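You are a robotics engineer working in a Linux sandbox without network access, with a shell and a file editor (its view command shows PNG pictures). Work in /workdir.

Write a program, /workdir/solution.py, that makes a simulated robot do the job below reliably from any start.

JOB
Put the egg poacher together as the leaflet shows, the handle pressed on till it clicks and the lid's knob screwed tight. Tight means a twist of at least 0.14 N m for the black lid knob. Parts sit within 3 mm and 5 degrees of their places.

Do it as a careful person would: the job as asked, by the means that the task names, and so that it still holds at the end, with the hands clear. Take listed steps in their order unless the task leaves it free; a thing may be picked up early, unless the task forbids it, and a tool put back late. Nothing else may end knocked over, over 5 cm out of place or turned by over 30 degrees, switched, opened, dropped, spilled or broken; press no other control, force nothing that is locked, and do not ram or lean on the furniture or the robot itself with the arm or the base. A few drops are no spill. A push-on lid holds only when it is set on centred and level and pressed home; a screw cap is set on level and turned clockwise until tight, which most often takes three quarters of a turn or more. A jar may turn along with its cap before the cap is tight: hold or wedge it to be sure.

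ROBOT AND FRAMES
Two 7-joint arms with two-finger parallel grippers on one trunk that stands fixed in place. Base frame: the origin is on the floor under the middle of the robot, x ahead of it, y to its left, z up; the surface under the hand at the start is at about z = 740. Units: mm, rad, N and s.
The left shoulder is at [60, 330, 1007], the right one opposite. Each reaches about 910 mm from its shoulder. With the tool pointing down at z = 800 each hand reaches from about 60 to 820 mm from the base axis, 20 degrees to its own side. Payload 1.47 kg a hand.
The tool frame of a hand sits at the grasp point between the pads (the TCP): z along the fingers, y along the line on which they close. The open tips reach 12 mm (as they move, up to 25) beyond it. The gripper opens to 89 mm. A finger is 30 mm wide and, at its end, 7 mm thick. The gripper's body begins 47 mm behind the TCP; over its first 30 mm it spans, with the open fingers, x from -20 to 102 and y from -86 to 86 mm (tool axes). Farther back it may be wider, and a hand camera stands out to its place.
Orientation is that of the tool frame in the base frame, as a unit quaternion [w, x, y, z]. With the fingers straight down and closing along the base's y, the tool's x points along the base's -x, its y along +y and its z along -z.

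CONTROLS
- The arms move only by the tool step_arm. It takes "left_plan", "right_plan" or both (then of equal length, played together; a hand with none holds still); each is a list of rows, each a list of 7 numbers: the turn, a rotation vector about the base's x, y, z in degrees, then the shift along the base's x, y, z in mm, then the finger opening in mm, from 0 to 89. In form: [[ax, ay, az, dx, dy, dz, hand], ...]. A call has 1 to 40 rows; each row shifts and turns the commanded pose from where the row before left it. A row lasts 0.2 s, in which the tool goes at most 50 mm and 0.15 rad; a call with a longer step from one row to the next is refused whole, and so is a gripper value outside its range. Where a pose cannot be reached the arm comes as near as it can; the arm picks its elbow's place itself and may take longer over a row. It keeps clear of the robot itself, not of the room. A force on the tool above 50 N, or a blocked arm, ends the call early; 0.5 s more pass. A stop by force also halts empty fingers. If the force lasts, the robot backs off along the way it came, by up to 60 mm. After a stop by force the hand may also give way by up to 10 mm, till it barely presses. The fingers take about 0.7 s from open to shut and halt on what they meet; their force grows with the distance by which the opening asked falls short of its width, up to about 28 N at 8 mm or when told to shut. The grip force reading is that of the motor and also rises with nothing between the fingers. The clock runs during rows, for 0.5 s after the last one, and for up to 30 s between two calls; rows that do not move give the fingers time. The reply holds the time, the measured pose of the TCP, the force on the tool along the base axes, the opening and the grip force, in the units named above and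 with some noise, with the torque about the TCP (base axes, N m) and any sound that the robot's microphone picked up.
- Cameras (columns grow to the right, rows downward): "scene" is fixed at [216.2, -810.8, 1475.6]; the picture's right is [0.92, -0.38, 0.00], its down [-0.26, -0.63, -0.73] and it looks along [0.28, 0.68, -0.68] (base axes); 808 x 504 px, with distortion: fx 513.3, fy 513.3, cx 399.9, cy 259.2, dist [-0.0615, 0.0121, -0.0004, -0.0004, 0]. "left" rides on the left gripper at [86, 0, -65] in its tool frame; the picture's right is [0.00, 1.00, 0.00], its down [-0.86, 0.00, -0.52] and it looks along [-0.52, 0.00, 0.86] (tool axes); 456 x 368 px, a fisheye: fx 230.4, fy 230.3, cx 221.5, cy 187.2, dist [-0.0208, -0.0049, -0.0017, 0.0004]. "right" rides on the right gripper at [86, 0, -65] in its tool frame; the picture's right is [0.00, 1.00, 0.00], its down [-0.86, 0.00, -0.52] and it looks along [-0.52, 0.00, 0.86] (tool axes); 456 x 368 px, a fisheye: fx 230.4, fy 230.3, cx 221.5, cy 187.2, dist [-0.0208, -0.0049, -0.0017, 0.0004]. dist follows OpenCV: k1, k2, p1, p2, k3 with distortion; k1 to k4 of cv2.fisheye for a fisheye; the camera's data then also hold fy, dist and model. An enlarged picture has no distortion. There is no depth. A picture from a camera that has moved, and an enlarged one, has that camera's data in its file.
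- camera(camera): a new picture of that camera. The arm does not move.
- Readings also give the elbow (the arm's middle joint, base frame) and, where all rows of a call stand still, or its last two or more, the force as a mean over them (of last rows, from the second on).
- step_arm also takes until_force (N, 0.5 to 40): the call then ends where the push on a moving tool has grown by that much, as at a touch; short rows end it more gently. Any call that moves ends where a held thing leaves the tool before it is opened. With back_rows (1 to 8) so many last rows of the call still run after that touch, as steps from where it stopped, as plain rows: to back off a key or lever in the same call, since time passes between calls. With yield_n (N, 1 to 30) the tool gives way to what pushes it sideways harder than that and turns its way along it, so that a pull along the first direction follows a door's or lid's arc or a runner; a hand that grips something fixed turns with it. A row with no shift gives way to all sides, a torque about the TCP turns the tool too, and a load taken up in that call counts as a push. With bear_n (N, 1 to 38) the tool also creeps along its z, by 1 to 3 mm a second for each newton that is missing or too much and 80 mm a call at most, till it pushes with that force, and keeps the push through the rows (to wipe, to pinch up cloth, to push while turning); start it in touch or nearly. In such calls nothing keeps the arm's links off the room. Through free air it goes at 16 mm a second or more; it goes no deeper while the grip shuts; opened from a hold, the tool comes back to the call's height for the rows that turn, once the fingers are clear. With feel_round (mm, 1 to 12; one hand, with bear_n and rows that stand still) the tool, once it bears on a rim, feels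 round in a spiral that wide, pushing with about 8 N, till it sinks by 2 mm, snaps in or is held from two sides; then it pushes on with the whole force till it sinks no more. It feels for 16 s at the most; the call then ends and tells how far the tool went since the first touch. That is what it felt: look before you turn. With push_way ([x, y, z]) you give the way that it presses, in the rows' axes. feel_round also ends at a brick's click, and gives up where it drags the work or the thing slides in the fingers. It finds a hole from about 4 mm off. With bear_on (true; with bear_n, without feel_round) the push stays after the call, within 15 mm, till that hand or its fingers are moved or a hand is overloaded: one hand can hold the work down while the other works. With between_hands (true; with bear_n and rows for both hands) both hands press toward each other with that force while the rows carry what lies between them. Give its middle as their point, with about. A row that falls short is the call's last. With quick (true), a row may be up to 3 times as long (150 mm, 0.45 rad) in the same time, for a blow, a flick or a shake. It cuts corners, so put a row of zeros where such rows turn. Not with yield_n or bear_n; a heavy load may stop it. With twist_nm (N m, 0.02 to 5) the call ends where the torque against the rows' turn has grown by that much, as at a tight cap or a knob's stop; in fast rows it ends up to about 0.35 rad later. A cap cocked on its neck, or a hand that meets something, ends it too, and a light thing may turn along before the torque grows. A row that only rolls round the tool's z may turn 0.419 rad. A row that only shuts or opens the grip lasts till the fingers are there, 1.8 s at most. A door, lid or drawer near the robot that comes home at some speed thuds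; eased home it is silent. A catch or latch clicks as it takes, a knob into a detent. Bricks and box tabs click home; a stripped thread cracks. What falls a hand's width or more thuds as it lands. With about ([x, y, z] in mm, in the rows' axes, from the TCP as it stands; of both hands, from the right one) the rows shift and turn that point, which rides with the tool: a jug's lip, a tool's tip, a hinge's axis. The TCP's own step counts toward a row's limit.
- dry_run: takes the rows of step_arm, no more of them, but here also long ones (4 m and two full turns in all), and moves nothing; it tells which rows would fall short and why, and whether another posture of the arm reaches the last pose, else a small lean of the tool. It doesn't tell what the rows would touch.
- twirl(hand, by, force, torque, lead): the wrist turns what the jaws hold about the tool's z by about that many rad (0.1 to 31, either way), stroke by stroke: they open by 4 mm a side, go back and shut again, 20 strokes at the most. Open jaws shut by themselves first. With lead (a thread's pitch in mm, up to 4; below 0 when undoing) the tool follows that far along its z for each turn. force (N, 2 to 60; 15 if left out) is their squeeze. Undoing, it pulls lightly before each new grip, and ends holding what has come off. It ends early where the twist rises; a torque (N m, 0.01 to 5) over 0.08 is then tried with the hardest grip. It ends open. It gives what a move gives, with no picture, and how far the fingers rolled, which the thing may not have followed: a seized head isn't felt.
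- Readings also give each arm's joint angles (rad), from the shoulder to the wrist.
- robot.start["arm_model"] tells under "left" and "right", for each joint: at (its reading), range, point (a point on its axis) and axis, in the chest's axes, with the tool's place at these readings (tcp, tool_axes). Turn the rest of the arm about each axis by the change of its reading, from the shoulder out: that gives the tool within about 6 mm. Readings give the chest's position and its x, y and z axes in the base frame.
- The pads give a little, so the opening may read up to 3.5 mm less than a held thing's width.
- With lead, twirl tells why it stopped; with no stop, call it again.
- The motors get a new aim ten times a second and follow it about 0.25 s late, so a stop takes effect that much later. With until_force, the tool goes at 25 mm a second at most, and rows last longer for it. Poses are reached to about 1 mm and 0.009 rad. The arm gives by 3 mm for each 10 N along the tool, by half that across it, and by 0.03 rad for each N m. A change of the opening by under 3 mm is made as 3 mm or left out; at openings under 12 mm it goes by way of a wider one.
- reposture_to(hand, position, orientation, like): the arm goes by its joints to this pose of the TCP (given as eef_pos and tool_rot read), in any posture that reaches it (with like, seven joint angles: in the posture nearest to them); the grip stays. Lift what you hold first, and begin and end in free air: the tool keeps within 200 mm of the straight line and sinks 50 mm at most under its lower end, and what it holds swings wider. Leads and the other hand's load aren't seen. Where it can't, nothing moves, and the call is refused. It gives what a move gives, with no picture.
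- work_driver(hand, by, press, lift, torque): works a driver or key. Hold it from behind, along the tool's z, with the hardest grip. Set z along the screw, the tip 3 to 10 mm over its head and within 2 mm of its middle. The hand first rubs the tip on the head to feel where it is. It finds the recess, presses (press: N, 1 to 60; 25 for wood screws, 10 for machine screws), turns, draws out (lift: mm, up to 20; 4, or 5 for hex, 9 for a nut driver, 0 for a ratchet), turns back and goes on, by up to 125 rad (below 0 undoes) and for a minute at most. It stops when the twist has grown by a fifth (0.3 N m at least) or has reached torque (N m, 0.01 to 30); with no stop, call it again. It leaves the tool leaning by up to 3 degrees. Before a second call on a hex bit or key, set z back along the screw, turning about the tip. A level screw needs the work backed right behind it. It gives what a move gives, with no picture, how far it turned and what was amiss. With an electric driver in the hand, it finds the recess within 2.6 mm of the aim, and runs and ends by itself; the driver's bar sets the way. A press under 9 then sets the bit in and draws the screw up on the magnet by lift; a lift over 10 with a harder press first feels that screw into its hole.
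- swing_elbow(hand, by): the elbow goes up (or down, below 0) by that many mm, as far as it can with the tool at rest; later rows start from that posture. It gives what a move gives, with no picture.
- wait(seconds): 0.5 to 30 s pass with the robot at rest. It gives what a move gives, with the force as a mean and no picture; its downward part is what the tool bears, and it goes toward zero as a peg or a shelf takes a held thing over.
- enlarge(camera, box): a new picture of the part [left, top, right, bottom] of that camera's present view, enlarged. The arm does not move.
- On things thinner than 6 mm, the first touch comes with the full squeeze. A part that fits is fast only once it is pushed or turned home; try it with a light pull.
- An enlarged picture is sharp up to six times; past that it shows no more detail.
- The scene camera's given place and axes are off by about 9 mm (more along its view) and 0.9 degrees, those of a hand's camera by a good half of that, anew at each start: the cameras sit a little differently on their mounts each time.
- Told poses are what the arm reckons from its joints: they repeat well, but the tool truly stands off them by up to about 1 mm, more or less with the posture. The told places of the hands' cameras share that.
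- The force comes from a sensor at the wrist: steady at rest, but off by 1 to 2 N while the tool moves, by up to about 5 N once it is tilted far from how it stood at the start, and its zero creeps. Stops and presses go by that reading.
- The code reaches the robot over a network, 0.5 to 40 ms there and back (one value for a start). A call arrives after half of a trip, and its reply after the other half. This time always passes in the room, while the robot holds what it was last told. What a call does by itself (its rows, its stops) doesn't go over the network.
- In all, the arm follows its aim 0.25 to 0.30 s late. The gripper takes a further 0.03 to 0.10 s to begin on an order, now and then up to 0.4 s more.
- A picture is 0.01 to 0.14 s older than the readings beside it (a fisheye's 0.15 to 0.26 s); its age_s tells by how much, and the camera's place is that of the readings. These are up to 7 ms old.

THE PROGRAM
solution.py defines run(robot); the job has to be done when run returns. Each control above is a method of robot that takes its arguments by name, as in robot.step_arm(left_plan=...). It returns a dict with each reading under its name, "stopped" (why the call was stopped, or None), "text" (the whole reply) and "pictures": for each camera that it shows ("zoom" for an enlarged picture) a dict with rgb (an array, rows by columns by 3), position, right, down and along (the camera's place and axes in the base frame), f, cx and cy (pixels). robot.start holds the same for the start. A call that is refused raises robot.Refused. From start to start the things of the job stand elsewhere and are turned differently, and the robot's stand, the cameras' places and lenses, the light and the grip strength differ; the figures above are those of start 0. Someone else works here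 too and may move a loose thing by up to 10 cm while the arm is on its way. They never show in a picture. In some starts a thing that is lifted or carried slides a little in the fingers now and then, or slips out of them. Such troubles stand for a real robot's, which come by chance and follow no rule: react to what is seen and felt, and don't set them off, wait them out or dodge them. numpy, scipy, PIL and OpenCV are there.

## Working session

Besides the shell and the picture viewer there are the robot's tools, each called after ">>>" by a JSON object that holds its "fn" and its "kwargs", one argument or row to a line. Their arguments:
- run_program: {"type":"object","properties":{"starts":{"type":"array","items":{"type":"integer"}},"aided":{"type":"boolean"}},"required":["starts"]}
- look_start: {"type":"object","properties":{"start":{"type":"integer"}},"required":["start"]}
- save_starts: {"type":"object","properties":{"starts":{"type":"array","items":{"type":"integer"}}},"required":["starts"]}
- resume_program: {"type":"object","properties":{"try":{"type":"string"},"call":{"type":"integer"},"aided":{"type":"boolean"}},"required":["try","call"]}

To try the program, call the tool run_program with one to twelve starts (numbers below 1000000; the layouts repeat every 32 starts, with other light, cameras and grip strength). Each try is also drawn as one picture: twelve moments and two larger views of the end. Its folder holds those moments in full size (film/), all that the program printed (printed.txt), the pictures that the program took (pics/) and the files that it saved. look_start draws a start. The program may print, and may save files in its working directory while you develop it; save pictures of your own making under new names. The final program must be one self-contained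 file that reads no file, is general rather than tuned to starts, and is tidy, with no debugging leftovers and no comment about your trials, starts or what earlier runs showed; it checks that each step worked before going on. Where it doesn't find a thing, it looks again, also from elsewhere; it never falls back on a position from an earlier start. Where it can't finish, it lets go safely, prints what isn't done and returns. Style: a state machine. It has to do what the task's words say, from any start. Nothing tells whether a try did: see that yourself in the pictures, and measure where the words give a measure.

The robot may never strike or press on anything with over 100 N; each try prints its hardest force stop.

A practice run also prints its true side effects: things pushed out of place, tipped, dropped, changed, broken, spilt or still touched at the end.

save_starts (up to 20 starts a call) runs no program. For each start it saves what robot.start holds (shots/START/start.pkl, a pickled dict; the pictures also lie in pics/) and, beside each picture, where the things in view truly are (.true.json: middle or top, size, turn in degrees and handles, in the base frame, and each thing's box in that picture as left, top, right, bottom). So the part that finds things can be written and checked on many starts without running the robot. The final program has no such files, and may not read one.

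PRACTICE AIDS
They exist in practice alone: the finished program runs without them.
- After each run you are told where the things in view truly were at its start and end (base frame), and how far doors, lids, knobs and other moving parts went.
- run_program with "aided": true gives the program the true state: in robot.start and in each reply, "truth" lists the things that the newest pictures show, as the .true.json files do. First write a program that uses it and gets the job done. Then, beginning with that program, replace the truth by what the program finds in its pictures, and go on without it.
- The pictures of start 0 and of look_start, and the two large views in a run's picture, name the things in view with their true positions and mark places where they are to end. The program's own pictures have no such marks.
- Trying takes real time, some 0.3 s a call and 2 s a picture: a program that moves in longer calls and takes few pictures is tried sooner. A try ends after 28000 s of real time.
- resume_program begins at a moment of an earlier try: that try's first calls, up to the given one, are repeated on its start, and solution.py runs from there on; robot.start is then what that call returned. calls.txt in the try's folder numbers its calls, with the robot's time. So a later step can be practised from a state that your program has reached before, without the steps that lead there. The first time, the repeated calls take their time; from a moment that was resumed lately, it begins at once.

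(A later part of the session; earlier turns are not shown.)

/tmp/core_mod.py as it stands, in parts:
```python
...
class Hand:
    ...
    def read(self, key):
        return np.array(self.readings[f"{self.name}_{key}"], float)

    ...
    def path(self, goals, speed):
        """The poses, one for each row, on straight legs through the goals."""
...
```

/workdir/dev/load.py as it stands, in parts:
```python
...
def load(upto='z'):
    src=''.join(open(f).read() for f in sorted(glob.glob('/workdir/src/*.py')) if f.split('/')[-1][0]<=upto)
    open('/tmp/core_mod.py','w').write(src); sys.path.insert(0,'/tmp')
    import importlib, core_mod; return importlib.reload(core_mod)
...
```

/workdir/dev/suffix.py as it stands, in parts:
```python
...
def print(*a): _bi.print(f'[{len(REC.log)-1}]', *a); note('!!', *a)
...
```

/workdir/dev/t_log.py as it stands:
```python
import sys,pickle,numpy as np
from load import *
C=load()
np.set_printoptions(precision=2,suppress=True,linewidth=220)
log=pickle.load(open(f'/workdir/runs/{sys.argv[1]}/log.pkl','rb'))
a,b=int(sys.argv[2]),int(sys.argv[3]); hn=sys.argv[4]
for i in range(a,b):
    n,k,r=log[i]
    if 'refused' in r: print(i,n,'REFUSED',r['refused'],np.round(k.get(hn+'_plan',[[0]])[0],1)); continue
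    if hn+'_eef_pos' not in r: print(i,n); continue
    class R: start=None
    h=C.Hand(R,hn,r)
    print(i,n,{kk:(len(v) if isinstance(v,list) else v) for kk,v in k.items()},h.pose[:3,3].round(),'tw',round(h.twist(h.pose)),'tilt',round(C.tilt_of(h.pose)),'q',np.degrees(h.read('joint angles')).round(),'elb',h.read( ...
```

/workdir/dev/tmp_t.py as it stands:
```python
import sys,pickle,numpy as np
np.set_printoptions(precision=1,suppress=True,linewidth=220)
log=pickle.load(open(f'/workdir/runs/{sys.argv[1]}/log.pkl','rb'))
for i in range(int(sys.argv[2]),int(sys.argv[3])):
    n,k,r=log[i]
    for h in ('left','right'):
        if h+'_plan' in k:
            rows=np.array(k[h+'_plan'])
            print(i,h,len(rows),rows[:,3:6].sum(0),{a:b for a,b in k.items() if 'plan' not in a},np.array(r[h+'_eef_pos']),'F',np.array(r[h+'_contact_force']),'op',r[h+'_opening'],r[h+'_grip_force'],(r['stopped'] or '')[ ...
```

>>> {"fn": "run_program", "kwargs": {
  "starts": [0,5,9,14],
  "aided": true
}}

```text
start 0: the program ran to its end; ended at 854 s after 426 calls; force stops 0; side effects: none; picture: runs/040_start0/film.png
truly, at the start (base frame, mm): steel poaching pan middle [614.0, -53.0, 772.0], turned -51.0 degrees; cup rack middle [564.0, -221.0, 756.0], turned -50.0 degrees; black poaching cup middle [714.0, 110.0, 761.0], turned -56.0 degrees; black poaching cup middle [718.0, 261.0, 761.0], turned 68.0 degrees; black poaching cup middle [643.0, 393.0, 761.0], turned 9.0 degrees; black poaching cup middle [462.0, 410.0, 761.0], turned -142.0 degrees; glass poacher lid middle [510.0, 212.0, 766.0], turned -93.0 degrees; black lid knob middle [640.0, -413.0, 754.0], turned 78.0 degrees; clip-on pan handle middle [517.0, -510.0, 749.0], turned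 148.0 degrees
truly, at the end (base frame, mm): steel poaching pan middle [614.0, -53.0, 772.0], turned -51.0 degrees; cup rack middle [601.0, -35.0, 797.0], turned -49.0 degrees; black poaching cup middle [714.0, 110.0, 761.0], turned -56.0 degrees; black poaching cup middle [718.0, 261.0, 761.0], turned 68.0 degrees; black poaching cup middle [643.0, 393.0, 761.0], turned 9.0 degrees; black poaching cup middle [546.0, -27.0, 791.0], turned 178.0 degrees; glass poacher lid middle [510.0, 213.0, 766.0], turned -93.0 degrees; black lid knob middle [640.0, -413.0, 754.0], turned 78.0 degrees; clip-on pan handle middle [517.0, -510.0, 749.0], turned 148.0 degrees
[102] SEAT_CUP: TEST 3
[165] STAND_UP: something is under the cup
[181] STAND_UP: the cup is not where it was expected
[229] SEAT_CUP: TEST 2
[342] SEAT_CUP: TEST 1
[402] STAND_UP: the cup is not where it was expected
[423] STAND_UP: the cup is not where it was expected
[426] Not done: 4 of the cups are not in
[426] end; cpu 184

start 5: the program ran to its end; ended at 450 s after 214 calls; force stops 0; side effects: none; picture: runs/040_start5/film.png
truly, at the start (base frame, mm): steel poaching pan middle [605.0, -49.0, 772.0], turned -50.0 degrees; cup rack middle [578.0, -283.0, 756.0], turned -90.0 degrees; black poaching cup middle [733.0, 182.0, 761.0], turned 159.0 degrees; black poaching cup middle [735.0, 308.0, 761.0], turned 96.0 degrees; black poaching cup middle [762.0, 453.0, 761.0], turned 56.0 degrees; black poaching cup middle [324.0, 277.0, 761.0], turned -22.0 degrees; glass poacher lid middle [559.0, 224.0, 766.0], turned -86.0 degrees; black lid knob middle [733.0, -322.0, 754.0], turned -176.0 degrees; clip-on pan handle middle [491.0, -538.0, 749.0], turned -53.0 degrees
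truly, at the end (base frame, mm): steel poaching pan middle [605.0, -49.0, 772.0], turned -50.0 degrees; cup rack middle [589.0, -31.0, 797.0], turned -49.0 degrees; black poaching cup middle [733.0, 182.0, 761.0], turned 159.0 degrees; black poaching cup middle [735.0, 308.0, 761.0], turned 96.0 degrees; black poaching cup middle [762.0, 453.0, 761.0], turned 56.0 degrees; black poaching cup middle [586.0, -89.0, 793.0], turned -96.0 degrees; glass poacher lid middle [559.0, 224.0, 766.0], turned -86.0 degrees; black lid knob middle [733.0, -322.0, 754.0], turned -176.0 degrees; clip-on pan handle middle [491.0, -538.0, 749.0], turned -53.0 degrees
[103] SEAT_CUP: TEST 3
[159] STAND_UP: the fingers did not get hold of the cup
[177] STAND_UP: the fingers did not get hold of the cup
[193] STAND_UP: the cup is not where it was expected
[211] STAND_UP: the fingers did not get hold of the cup
[214] Not done: 4 of the cups are not in
[214] end; cpu 120

start 9: the program ran to its end; ended at 1307 s after 707 calls; force stops 0; side effects: none; picture: runs/040_start9/film.png
truly, at the start (base frame, mm): steel poaching pan middle [661.0, -107.0, 772.0], turned -51.0 degrees; cup rack middle [562.0, -305.0, 756.0], turned -87.0 degrees; black poaching cup middle [765.0, 84.0, 761.0], turned -55.0 degrees; black poaching cup middle [854.0, 218.0, 761.0], turned 95.0 degrees; black poaching cup middle [737.0, 413.0, 761.0], turned -49.0 degrees; black poaching cup middle [539.0, 389.0, 761.0], turned 41.0 degrees; glass poacher lid middle [598.0, 181.0, 766.0], turned -81.0 degrees; black lid knob middle [739.0, -441.0, 754.0], turned 81.0 degrees; clip-on pan handle middle [561.0, -514.0, 749.0], turned -13.0 degrees
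truly, at the end (base frame, mm): steel poaching pan middle [599.0, -38.0, 772.0], turned -51.0 degrees; cup rack middle [584.0, -21.0, 797.0], turned -51.0 degrees; black poaching cup middle [579.0, -73.0, 781.0], turned -96.0 degrees; black poaching cup middle [591.0, 33.0, 781.0], turned 83.0 degrees; black poaching cup middle [531.0, -13.0, 781.0], turned 174.0 degrees; black poaching cup middle [639.0, -27.0, 781.0], turned -5.0 degrees; glass poacher lid middle [598.0, 181.0, 766.0], turned -81.0 degrees; black lid knob middle [739.0, -441.0, 754.0], turned 81.0 degrees; clip-on pan handle middle [561.0, -514.0, 749.0], turned -13.0 degrees
[73] SEAT_RACK: the pan is not where it was expected
[157] SEAT_CUP: TEST 3
[265] SEAT_CUP: TEST 2
[322] STAND_UP: the fingers did not get hold of the cup
[363] SEAT_CUP: TEST 1
[400] CHECK_SEAT: the cup is not where it was expected
[474] SEAT_CUP: TEST 0
[654] SEAT_CUP: stopped in row 11 (left hand): the arm was blocked; the commanded pose is now the measured one
[707] The egg poacher is put together.
[707] end; cpu 208

start 14: the program ran to its end; ended at 1018 s after 530 calls; force stops 0; side effects: none; picture: runs/040_start14/film.png
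truly, at the start (base frame, mm): steel poaching pan middle [596.0, 53.0, 772.0], turned -48.0 degrees; cup rack middle [573.0, -141.0, 756.0], turned -43.0 degrees; black poaching cup middle [682.0, 145.0, 761.0], turned -12.0 degrees; black poaching cup middle [739.0, 434.0, 761.0], turned 28.0 degrees; black poaching cup middle [643.0, 556.0, 761.0], turned 55.0 degrees; black poaching cup middle [527.0, 563.0, 761.0], turned 153.0 degrees; glass poacher lid middle [535.0, 310.0, 766.0], turned -92.0 degrees; black lid knob middle [763.0, -164.0, 754.0], turned -73.0 degrees; clip-on pan handle middle [700.0, -409.0, 749.0], turned -70.0 degrees
truly, at the end (base frame, mm): steel poaching pan middle [596.0, 53.0, 772.0], turned -48.0 degrees; cup rack middle [579.0, 71.0, 797.0], turned -48.0 degrees; black poaching cup middle [524.0, 77.0, 791.0], turned -178.0 degrees; black poaching cup middle [739.0, 434.0, 761.0], turned 28.0 degrees; black poaching cup middle [576.0, 18.0, 781.0], turned -93.0 degrees; black poaching cup middle [583.0, 124.0, 781.0], turned 87.0 degrees; glass poacher lid middle [535.0, 310.0, 766.0], turned -92.0 degrees; black lid knob middle [763.0, -164.0, 754.0], turned -73.0 degrees; clip-on pan handle middle [700.0, -409.0, 749.0], turned -70.0 degrees
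[128] SEAT_CUP: TEST 3
[189] STAND_UP: something is under the cup
[202] STAND_UP: the cup is not where it was expected
[253] SEAT_CUP: TEST 2
[369] SEAT_CUP: TEST 1
[451] SEAT_CUP: TEST 0
[506] STAND_UP: the cup is not where it was expected
[527] STAND_UP: the cup is not where it was expected
[530] Not done: 2 of the cups are not in
[530] end; cpu 188
```

```bash
cd /workdir/dev; f() { awk -v a=$2 -v b=$3 '{n=substr($1,2)+0} n>=a && n<=b' ../runs/$1/notes.txt | grep -v "map \[\|measure_seated\|measure_pan\|== " | cut -c1-160; }; f 040_start0 140 200; python3 tmp_t.py 040_start0 156 166; f 040_start0 390 430; echo; f 040_start5 150 214; python3 tmp_t.py 040_start5 158 160;python3 tmp_t.py 040_start5 175 178; echo; f 040_start14 495 530; echo; f 040_start9 640 660; python3 t_log.py 040_start9 648 656 left | cut -c1-200
```

```text
[148]   fit#19 inspect_doubtful cup q 0.68 n 1224 moved [ 0.  -0.  -0.1] [-0.   0.1 -9.7] err [-0.4  0.2 -0.3] yaw 0.2 tilt 35/34
[148] rests as cup 0 [560. -36. 775.] 34 
[148] cup off by [22.7 36.9]
[148] cup rescue w9 left f270 p0 a0 s0 -> [444.  25.] yaw 60
[155]   fit#20 confirm cup q 0.75 n 157 moved [-0.2  2.6  0. ] [0. 0. 0.] err [20.9 -8.  -6.9] yaw 170.2 tilt 35/0
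[163]   fit#21 measure_load cup q 0.01 n 136 moved [ 0.1 -0.3 -0. ] [-0.1 -0.   0. ] err [-2.4  1.   5.2] yaw 118.8 tilt 85/0
[165] put at 19.7
[165] !! STAND_UP: something is under the cup
[181]   fit#22 inspect_doubtful cup q 0.07 n 637 moved [ 1.2 -0.8 -1.6] [0.1 1.2 4. ] err [-17.5 -90.2  87. ] yaw -37.2 tilt 0/90
[181] !! STAND_UP: the cup is not where it was expected
156 left 3 [ 1.8  3.  -0.2] {} [570.8 -38.6 856.7] F [ 0.  -0.5  0.1] op 18.4 0.1  None
157 left 13 [  0.1  -0.4 -27.4] {'until_force': 4} [571.6 -39.  835.2] F [-0.5  0.   1. ] op 18.4 0.1 stopped in row 12  None
158 left 1 [0. 0. 0.] {} [572.2 -39.3 837.1] F [ 1.6 -1.2  3. ] op 6.5 20.4  None
159 left 5 [ 0.   0.  37.5] {} [570.6 -39.  872.7] F [-0.1 -0.3 -0.1] op 2.4 17.4  None
160 left 3 [ 1.6 -0.3  1.9] {} [572.7 -38.6 874.3] F [-0.5  0.2 -0.1] op 2.4 17.4  None
161 left 12 [-117.7   58.7   25.2] {} [454.8  19.4 900. ] F [ 0.2 -0.6 -0.3] op 2.0 17.1  None
162 left 4 [-10.5   6.  -25.4] {} [444.3  25.4 874.2] F [ 0.3 -0.4 -0.2] op 2.0 17.3  None
164 left 3 [-0.  0.  0.] {} [444.4  25.3 874.3] F [ 0.3 -0.5 -0.3] op 2.0 17.8  None
165 left 29 [ -0.1   0.1 -69.7] {'until_force': 4} [444.8  25.5 832.3] F [ 0.2 -0.4  0.1] op 2.0 17.3 stopped in row 14  None
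[395]   fit#48 inspect_doubtful cup q 0.74 n 1183 moved [-0.   0.1 -0.1] [ 0.1  0.  -9. ] err [-0.5  0.   0.7] yaw 1.0 tilt 42/42
[395] rests as cup 0 [543. -13. 776.] 42 
[395] cup off by [22.3 41.8]
[395] cup rescue w9 left f270 p0 a0 s0 -> [440.  48.] yaw 60
[402]   fit#49 confirm cup q 0.40 n 119 moved [ 1.7 -2.7  0. ] [-0. -0. -0.] err [-2.1 21.8 -6.8] yaw -76.7 tilt 42/0
[402] !! STAND_UP: the cup is not where it was expected
[416]   fit#50 inspect_doubtful cup q 0.70 n 1200 moved [-0.  -0.1  0.1] [ -0.1  -0.2 -10. ] err [-0.5 -0.   0.5] yaw 0.4 tilt 42/42
[416] rests as cup 0 [543. -13. 775.] 42 
[416] cup off by [22.1 41.7]
[416] cup rescue w9 left f270 p0 a0 s0 -> [440.  48.] yaw 60
[423]   fit#51 confirm cup q 0.42 n 118 moved [ 1.9 -2.9  0. ] [-0.  0. -0.] err [-2.  21.9 -7. ] yaw -76.7 tilt 42/0
[423] !! STAND_UP: the cup is not where it was expected
[426] !! Not done: 4 of the cups are not in
[426] !! end; cpu 184

[153]   fit#19 inspect_doubtful cup q 0.71 n 1158 moved [0. 0. 0.] [ 0.  -0.3 -6.2] err [ 0.1 -0.4 -0.7] yaw -1.1 tilt 41/41
[153] rests as cup 0 [ 589. -103.  775.] 41 
[153] cup off by [24.  41.2]
[153] cup rescue w9 right f90 p0 a0 s0 -> [440.  42.] yaw -60
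[157]   fit#20 confirm cup q 0.62 n 112 moved [-0.2 -0.   0. ] [0. 0. 0.] err [  3.5 -20.   -8.1] yaw 18.0 tilt 41/0
[159] !! STAND_UP: the fingers did not get hold of the cup
[171]   fit#21 inspect_doubtful cup q 0.72 n 1141 moved [-0.1 -0.  -0. ] [ -0.1  -0.2 -15.2] err [-0.1 -0.1 -0.2] yaw -1.7 tilt 37/38
[171] rests as cup 0 [ 589. -102.  775.] 38 
[171] cup off by [22.7 37.6]
[171] cup rescue w9 right f90 p0 a0 s0 -> [441.  40.] yaw -60
[175]   fit#22 confirm cup q 0.52 n 116 moved [0.2 0.7 0. ] [-0.  0. -0.] err [  5.8 -21.1  -7.2] yaw 21.7 tilt 37/0
[177] !! STAND_UP: the fingers did not get hold of the cup
[189]   fit#23 inspect_doubtful cup q 0.74 n 1119 moved [ 0. -0.  0.] [ 0.  -0.2 -7.3] err [-0.2 -0.2 -0.1] yaw -1.0 tilt 35/35
[189] rests as cup 0 [ 589. -101.  774.] 35 
[189] cup off by [21.9 35.1]
[189] cup rescue w9 right f90 p0 a0 s0 -> [442.  39.] yaw -60
[193]   fit#24 confirm cup q 0.40 n 117 moved [0.3 1.1 0. ] [ 0. -0. -0.] err [  7.4 -21.8  -6.8] yaw 24.6 tilt 35/0
[193] !! STAND_UP: the cup is not where it was expected
[205]   fit#25 inspect_doubtful cup q 0.75 n 1108 moved [-0. -0.  0.] [-0.1 -0.2 -9.5] err [-0.2 -0.1  0.1] yaw -0.6 tilt 35/35
[205] rests as cup 0 [ 589. -101.  774.] 35 
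[205] cup off by [22.1 35.4]
[205] cup rescue w9 right f90 p0 a0 s0 -> [442.  39.] yaw -60
[209]   fit#26 confirm cup q 0.53 n 117 moved [-0.1  0.   0. ] [-0. -0. -0.] err [  6.2 -21.5  -6.7] yaw 24.7 tilt 35/0
[211] !! STAND_UP: the fingers did not get hold of the cup
[214] !! Not done: 4 of the cups are not in
[214] !! end; cpu 120
158 right 3 [-0.6  0.5 -0. ] {} [ 588.8 -108.8  870.1] F [ 0.   0.1 -0.2] op 18.5 0.1  None
159 right 16 [  0.7  -0.2 -39.6] {'until_force': 4} [ 589.9 -109.4  852.1] F [ 0.   0.1 -0.1] op 18.5 0.1 stopped in row 8 ( None
176 right 3 [ 1.  -0.3 -0. ] {} [ 591.7 -110.1  869.5] F [0. 0. 0.] op 18.5 0.1  None
177 right 16 [  0.1   0.  -39.8] {'until_force': 4} [ 592.1 -110.1  852.3] F [-0.1  0.   0. ] op 18.5 0.0 stopped in row 7 ( None

[499]   fit#66 inspect_doubtful cup q 0.69 n 1208 moved [ 0.1 -0.   0. ] [ 0.  -0.1 -6.1] err [ 0.6 -1.  -0.1] yaw -0.1 tilt 41/41
[499] rests as cup 0 [521.  90. 775.] 41 
[499] cup off by [24.2 41.2]
[499] cup rescue w9 right f270 p0 a0 s0 -> [420. -12.] yaw 120
[506]   fit#67 confirm cup q 0.43 n 115 moved [ 3.  -1.1  0. ] [ 0. -0. -0.] err [-3.4 21.8 -7.5] yaw -79.2 tilt 41/0
[506] !! STAND_UP: the cup is not where it was expected
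[521]   fit#68 inspect_doubtful cup q 0.72 n 1220 moved [ 0. -0.  0.] [-0.  -0.2 -6.7] err [ 0.6 -0.9 -0.3] yaw -0.2 tilt 41/41
[521] rests as cup 0 [521.  90. 774.] 41 
[521] cup off by [24.2 41.2]
[521] cup rescue w9 right f270 p0 a0 s0 -> [420. -12.] yaw 120
[527]   fit#69 confirm cup q 0.42 n 115 moved [ 2.2 -1.2  0. ] [-0.  0. -0.] err [-3.2 21.1 -7.7] yaw -79.2 tilt 41/0
[527] !! STAND_UP: the cup is not where it was expected
[530] !! Not done: 2 of the cups are not in
[530] !! end; cpu 188

[644]   fit#91 measure_load cup q 0.88 n 210 moved [-1.1 -0.1 -1. ] [-0.7  0.3  0.3] err [ 1.4 -1.4 -1. ] yaw 0.9 tilt 1/1
[648]   fit#92 measure_load cup q 0.98 n 215 moved [-0.4  0.1 -0.4] [0.2 0.1 0.1] err [ 0.6 -1.  -0.5] yaw 1.2
[650] put at -1.4
[654]    stop stopped in row 11 (left hand): the arm was blocked; the commanded pose is now the measured one
[654] !! SEAT_CUP: stopped in row 11 (left hand): the arm was blocked; the commanded pose is now the measured one
648 enlarge
649 step_arm {'left_plan': 3} [425.  57. 840.] tw 82 tilt 30 q [110.  15. -64. 137. -29.  34. 101.] elb [  72.  223. 1285.] str 350 [] 
650 step_arm {'left_plan': 29, 'until_force': 4} [424.  58. 777.] tw 82 tilt 30 q [100.  27. -54. 138. -22.  22. 100.] elb [  75.  167. 1255.] str 347 [] stopped in row 25 (left hand): the force on th
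651 step_arm {'left_plan': 1} [424.  58. 777.] tw 82 tilt 30 q [100.  27. -54. 138. -22.  22. 100.] elb [  75.  167. 1255.] str 347 [] 
652 step_arm {'left_plan': 1} [424.  58. 777.] tw 82 tilt 30 q [100.  27. -54. 138. -22.  22. 100.] elb [  75.  167. 1255.] str 347 [] 
653 step_arm {'left_plan': 5} [424.  59. 819.] tw 82 tilt 30 q [106.  19. -61. 138. -27.  29. 101.] elb [  71.  205. 1277.] str 347 [] 
654 step_arm {'left_plan': 12} [456. 273. 967.] tw 25 tilt 9 q [ 83. -42. -60. 134. -46.  71.  58.] elb [  83.  509. 1244.] str 353 [] stopped in row 11 (left hand): the arm was blocked; the commanded
655 step_arm {'left_plan': 1} [456. 273. 967.] tw 25 tilt 9 q [ 83. -42. -60. 134. -46.  71.  58.] elb [  83.  509. 1244.] str 353 [] 
```

```bash
cd /workdir/dev; grep -l "was blocked" ../runs/0[234]*/printed.txt; cat > t_elbow.py <<'EOF'
import sys,glob,pickle,numpy as np,os,re
rows=[]
for run in sorted(sum((glob.glob('/workdir/runs/'+g) for g in sys.argv[1:]),[])):
    if not os.path.exists(run+'/log.pkl'): continue
    log=pickle.load(open(run+'/log.pkl','rb'))
    m=re.findall(r'map \[\[(-?\d+), (-?\d+)\], \[(-?\d+), (-?\d+)\]\]',open(run+'/notes.txt').read())
    if not m: continue
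    x0,y0,x1,y1=map(int,m[-1])
    for h,s,w in (('left',1,y1),('right',-1,-y0)):
        E=[(r[h+'_elbow'][1]*s,i,np.degrees(r[h+'_joint angles'][:3]).round().tolist()) for i,(n,k,r) in enumerate(log) if h+'_elbow' in r]
        e=max(E); rows.append((w-e[0],os.path.basename(run),h,w,e,sum(n=='swing_elbow' for n,_,_ in log),len(log)))
rows.sort()
for r in rows[:14]: print(r)
print(np.percentile([r[4][0] for r in rows],[10,50,90,99,100]), np.percentile([r[3] for r in rows],[0,10,50]))
EOF
python3 t_elbow.py '02[89]*' '03*' '04*'
```

```text
../runs/024_start1/printed.txt
../runs/024_start3/printed.txt
../runs/028_start73/printed.txt
../runs/040_start9/printed.txt
(59.0, '040_start9', 'left', 568, (509.0, 656, [83.0, -42.0, -60.0]), 17, 708)
(87.89999999999998, '030_start105', 'left', 570, (482.1, 426, [72.0, -34.0, -61.0]), 9, 512)
(88.10000000000002, '035_start14', 'right', 580, (491.9, 209, [74.0, -37.0, -62.0]), 6, 221)
(96.10000000000002, '040_start14', 'right', 580, (483.9, 489, [72.0, -35.0, -61.0]), 17, 531)
(101.89999999999998, '037_start7', 'left', 570, (468.1, 118, [69.0, -31.0, -60.0]), 15, 474)
(102.80000000000001, '034_start9', 'left', 568, (465.2, 27, [68.0, -31.0, -60.0]), 5, 145)
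(102.89999999999998, '039_start9', 'left', 568, (465.1, 17, [68.0, -31.0, -59.0]), 5, 303)
(105.10000000000002, '032_start9', 'left', 568, (462.9, 32, [67.0, -30.0, -59.0]), 14, 391)
(105.89999999999998, '035_start9', 'left', 568, (462.1, 24, [67.0, -30.0, -59.0]), 8, 325)
(105.89999999999998, '036_start9', 'left', 570, (464.1, 42, [67.0, -31.0, -59.0]), 17, 513)
(105.89999999999998, '037_start9', 'left', 568, (462.1, 24, [67.0, -30.0, -59.0]), 15, 445)
(105.89999999999998, '038_start9', 'left', 568, (462.1, 29, [67.0, -30.0, -59.0]), 9, 221)
(108.10000000000002, '036_start8', 'left', 622, (513.9, 275, [79.0, -42.0, -63.0]), 8, 542)
(108.80000000000001, '037_start2', 'left', 570, (461.2, 440, [66.0, -30.0, -58.0]), 15, 694)
[378.2   454.9   484.73  524.307 537.   ] [568.  570.  651.5]
```

```bash
cd /workdir; wc -l src/*.py; cat dev/build.sh; ls dev; cat src/a_geometry.py
```

```text
  252 src/a_geometry.py
  514 src/b_vision.py
  232 src/c_hand.py
  146 src/d_scene.py
   58 src/e_motion.py
  238 src/f_eyes.py
  224 src/g_plan.py
  453 src/h_job.py
 2117 total
#!/bin/bash
# build.sh [extra files...]: solution.py = src + dev recorder + extras;  build.sh final: src only
cd /workdir
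if [ "$1" = final ]; then cat src/*.py > solution.py; else cat src/*.py dev/suffix.py "$@" > solution.py; fi
python3 -m py_compile solution.py && wc -l solution.py
build.sh
cal1.py
cal2.py
cal3.py
cal4.py
cmd.py
e1.py
ed.py
fits.py
geo.py
joints.py
layouts.py
load.py
mont.py
op.py
slips.py
src_022
src_030
suffix.py
surveys.py
t_astray.py
t_below.py
t_blob.py
t_blob2.py
t_cal.py
t_dark.py
t_elbow.py
t_false.py
t_jumps.py
t_lean.py
t_load.py
t_log.py
t_map.py
t_maps.py
t_pan.py
t_plan.py
t_q.py
t_slide.py
t_slide2.py
t_slot.py
t_tumble.py
tmp_e.py
tmp_t.py
tr.py
x_drop.py
x_hdrop.py
x_hlate.py
x_late.py
x_lean.py
x_skip.py
x_stop.py
x_wedge.py
xlib.py
"""Puts the egg poacher together: handle, rack, four cups, lid and knob.

Lengths are in mm, angles in degrees, forces in N. A pose is a 4x4 matrix, in the base frame
unless said otherwise. Parts are found with the hand cameras: first roughly, on a map of the
table, then exactly, by fitting their outlines in close pictures.
"""
from collections import Counter
from contextlib import suppress
from dataclasses import dataclass, field, replace
from enum import Enum, auto
from functools import lru_cache
from itertools import product

import cv2
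import numpy as np
from scipy.ndimage import gaussian_filter1d, map_coordinates, maximum_filter1d
from scipy.spatial.transform import Rotation


class Trouble(Exception):
    """A step did not go as it should."""


# ---------------------------------------------------------------------------------- poses

def pose_of(position=(0, 0, 0), turn=(0, 0, 0)):
    """The pose with this position and rotation vector."""
    pose = np.eye(4)
    pose[:3, :3] = cv2.Rodrigues(np.radians(np.asarray(turn, float)))[0]
    pose[:3, 3] = position
    return pose


def upright(x=0, y=0, z=0, yaw=0):
    return pose_of((x, y, z), (0, 0, yaw))


def shifted(pose, x=0, y=0, z=0):
    return pose_of((x, y, z)) @ pose


def apply(pose, points):
    return np.asarray(points, float) @ pose[:3, :3].T + pose[:3, 3]


def inverse(pose):
    return np.linalg.inv(pose)


def yaw_of(pose):
    return np.degrees(np.arctan2(pose[1, 0], pose[0, 0]))


def tilt_of(pose):
    return np.degrees(np.arccos(np.clip(abs(pose[2, 2]), 0, 1)))


def turn_between(start, goal):
    return Rotation.from_matrix(goal[:3, :3] @ start[:3, :3].T).as_rotvec(degrees=True)


def apart(a, b):
    """The distance and the angle between two poses."""
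    return np.linalg.norm(a[:3, 3] - b[:3, 3]), np.linalg.norm(turn_between(a, b))


def heading(angle):
    return np.array([np.cos(np.radians(angle)), np.sin(np.radians(angle))])


def bearing(vector):
    return np.degrees(np.arctan2(vector[1], vector[0]))


def wrap(angle, period=360):
    return (angle + period / 2) % period - period / 2


# --------------------------------------------------------------------------------- shapes

@dataclass
class Solid:
    """A convex piece of a part, and how its outline shows in a picture."""
    points: np.ndarray
    edge: str           # a key of EDGE_STRENGTH
    layer: int = 0      # it hides the outlines of its own layer and of lower ones
    opaque: bool = True

    def moved(self, pose, layer):
        return replace(self, points=apply(pose, self.points), layer=layer)


def lathe(*profile, centre=(0, 0), count=72):
    """Points on rings, each given as (radius, height)."""
    x, y = heading(np.arange(count) * 360 / count)
    return np.vstack([np.column_stack([centre[0] + r * x, centre[1] + r * y, np.full(count, z)])
                      for r, z in profile])


def bar(ends, widths, heights, corners=(0, 0)):
    """Points on a bar along x, with a width and a corner radius at each end."""
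    points = []
    for x, width, radius, way in zip(ends, widths, corners, (-1, 1)):
        for (c, s), side, z in product(heading(np.linspace(0, 90, 5)).T, (-1, 1), heights):
            points.append((x + way * radius * (c - 1), side * (width / 2 + radius * (s - 1)), z))
    return np.array(points)


@dataclass(eq=False)
class Kind:
    """A kind of part. Its origin lies at its foot; x points along its bracket, tail or tab."""
    name: str
    solids: list
    blocks: list        # the room it takes: (from x, to x, radius, top)
    symmetry: float     # the turn after which it looks the same; 0 if it is round
    count: int = 1
    width: float = 0        # between the fingers
    grip_z: float = 0       # height at which the fingers hold it
    tip_z: float = 0        # height of the fingertips then
    floor_z: float = 0      # the lowest that a corner of a leaning finger may come
    opening: float = 0      # of the fingers before and after the grip
    pitches: tuple = ()     # leans of the hand with which it can be seated, or tipped up

    # A part that has fallen over is a kind of its own.
    tipping: float = 0      # the turn about y that helps it up
    original: "Kind" = None
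    rest: np.ndarray = field(default_factory=pose_of)       # the pose of the original in it

    @property
    def points(self):
        return np.vstack([solid.points for solid in self.solids])

    @property
    def middle(self):
        return self.points.min(0) / 2 + self.points.max(0) / 2

    @property
    def shell(self):
        """The solids that show when it lies any way round."""
        return [replace(solid, edge="black", layer=0) for solid in self.solids if solid.opaque]

    def fallen(self, tilt, roll=0, grip=None, spin=0, **changes):
        """The same part on the table, its x axis raised by tilt, with the origin under the grip."""
        turn = pose_of(turn=(roll, 0, 0)) @ pose_of(turn=(0, -tilt, 0))
        turn = turn @ upright(*-np.array(grip or (0, 0, self.grip_z)), spin)
        points = apply(turn, self.points)
        (back, _, bottom), (front, radius, top) = points.min(0), points.max(0)
        rest = shifted(turn, z=-bottom)
        solids = [solid.moved(rest, 0) for solid in self.shell]
        blocks = [(back + radius, front - radius, radius + 4, z) for z in np.linspace(0, top - bottom, 3)]
        return replace(self, solids=solids, blocks=blocks, symmetry=360, original=self, rest=rest,
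                       grip_z=-bottom, tip_z=max(2, -bottom - 10), floor_z=1.5,
                       **{"tipping": min(tilt, 85), "pitches": (-10, -20), **changes})


TABLE_Z = 740.0
PAN_RADIUS, PAN_RIM, PAN_FLOOR = 101.5, 64, 4.5
LUG_RADIUS, BRACKET_TOP, LUG_TOP = 130, 50, 62.5
HANDLE_TOP, HANDLE_MIDDLE, HOLE_CIRCLE, LID_BOSS, STUD_TOP = 18, 68.7, 54.1, 42, 53.5
RACK_SEAT, CUP_SEAT, LID_SEAT, CUP_FLANGE = 41, 20, 57, 26.5
HOLE_BEARINGS = (45, 135, 225, 315)
PAN_HULL = lathe((PAN_RADIUS, PAN_RIM), (85, 0))

PAN = Kind("pan", [
    Solid(lathe((PAN_RADIUS, PAN_RIM), count=144), "steel", layer=1),
    Solid(bar((100, 148.6), (26, 26), [BRACKET_TOP - 0.3]), "steel"),
], [(0, 0, PAN_RADIUS, PAN_RIM), (100, 136, 14, LUG_TOP)], 360)

HANDLE = Kind("handle", [
    Solid(bar((-17.95, 22.05), (26, 26), (0, HANDLE_TOP), (5, 5)), "black"),
    Solid(bar((20, 110.6), (21, 28), (0, HANDLE_TOP)), "black"),
    Solid(bar((110.6, 155.4), (28, 24.5), (0, HANDLE_TOP), (0, 5)), "black"),
], [(-6, 143, 15, HANDLE_TOP)], 360,
    width=26, grip_z=10, tip_z=3.5, floor_z=2, opening=56, pitches=(0, 8, -8, 16, -16, 24))

RACK = Kind("rack", [
    Solid(lathe((94.6, 2), count=144), "steel", opaque=False),
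    *[Solid(lathe((32.3, 2), centre=HOLE_CIRCLE * heading(a)), "hole", opaque=False) for a in HOLE_BEARINGS],
    Solid(lathe((8, 2), (8, 30), (6, 32), count=36), "dark", layer=1),
], [(0, 0, 94.6, 2), (0, 0, 8, 32)], 90,
    width=16, grip_z=18, tip_z=6, floor_z=4.5, opening=46, pitches=(0, 8, -8, 16))

CUP = Kind("cup", [
    Solid(lathe((36, 25), (36, 27)), "black"),
    Solid(lathe((19, 0.5), (22.8, 3), (26.8, 9), (30.15, 17), (31.5, 25)), "black"),
    Solid(lathe((30, 27)), "dark", layer=1, opaque=False),
    Solid(np.array([(x, side * y, z) for x in (32.5, 35) for side in (-1, 1)
                    for y, z in ((9, 27), (9, 40.3), (8.1, 42.4), (6, 43.3))]), "tab", layer=2),
], [(0, 0, 36, 43.3)], 360, count=4,
    width=72, grip_z=26, tip_z=20, floor_z=9, opening=89, pitches=(0, 8, -8))

LID = Kind("lid", [
    Solid(lathe((102.1, 9.4), count=144), "steel", opaque=False),
    Solid(lathe((12.5, LID_BOSS), count=48), "steel", opaque=False),
], [(0, 0, 102.1, 12), (0, 0, 60, 30), (0, 0, 13, STUD_TOP)], 0,
    width=26, grip_z=37, tip_z=31.5, floor_z=30.5, opening=56, pitches=(0, 8, -8, 14))

KNOB = Kind("knob", [
    Solid(lathe((12.5, 0), (12.5, 12), count=48), "black"),
    Solid(lathe((12.5, 12), (19, 18), (19, 25.6), (18.1, 27.1), (16, 28), count=48), "black"),
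], [(0, 0, 19, 28)], 0,
    width=38, grip_z=22, tip_z=12, floor_z=4, opening=66, pitches=(0,))

PARTS = (LID, RACK, HANDLE, CUP, KNOB)
BLACK = (HANDLE, CUP, KNOB)

# A handle on its back or edge is first stood on its head, and then laid down the right way.
ON_HEAD = HANDLE.fallen(90, grip=(138, 0, 25), tipping=90, pitches=(-45, -38, -52))
FALLEN = {
    HANDLE: [ON_HEAD, *[HANDLE.fallen(180, roll, (138, 0, 9), width=width, tipping=90, pitches=(45, 38, 52))
                        for roll, width in ((0, 26), (90, 18), (-90, 18))]],
    CUP: [CUP.fallen(166)],
    KNOB: [KNOB.fallen(70), KNOB.fallen(180)],
}

LEAFLET_HALF, LEAFLET_LEAN, LEAFLET_TOP, LEAFLET_DEPTH = 210, 32, 270, 190


def resting(kind, pose):
    """A part at any pose, as the kind, upright or fallen over, that lies most level there."""
    kind, pose = kind.original or kind, pose @ kind.rest
    spins = [0] if kind is HANDLE else range(0, 360, 4)
    options = [(other, pose @ upright(yaw=spin) @ inverse(other.rest))
               for other, spin in product(FALLEN.get(kind, ()), spins)]
    return max([(kind, pose), *options], key=lambda option: option[1][2, 2])


def fingertip(opening):
    """How far the fingertips reach beyond the TCP; they swing on 55 mm links."""
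    return np.sqrt(55 ** 2 - (opening / 2 - 9.035) ** 2) - 29.74


def gripper_boxes(opening):
    """The gripper as boxes in the tool frame: ((x, x), (y, y), (z, z))."""
    tip, inner = fingertip(opening), opening / 2
    boxes = [((-20, 20), (-55, 55), (-77, -47))]
    for side in (-1, 1):
        boxes += [((-15, 15), (side * inner, side * (inner + 7)), (tip - 15, tip)),
                  ((-16, 16), (side * inner, side * (inner + 14)), (tip - 55, tip - 15)),
                  ((-19, 19), (side * inner, side * (inner + 26)), (-50, tip - 36)),
                  ((-19, 19), (side * inner / 2, side * min(inner + 48, 86)), (-70, tip - 53))]
    return boxes


@lru_cache
def gripper_points(opening):
    """Points all over the gripper, its camera and the wrist, in the tool frame."""
    boxes = gripper_boxes(opening) + [((66, 104), (-22, 22), (-90, -46)),
                                      ((-40, 60), (-60, 60), (-150, -85)),
                                      ((-80, 50), (-50, 50), (-250, -150))]
    return np.array([point for box in boxes for point in product(
        *[np.linspace(a, b, 2 + int(abs(b - a) // 25)) for a, b in box])])
```

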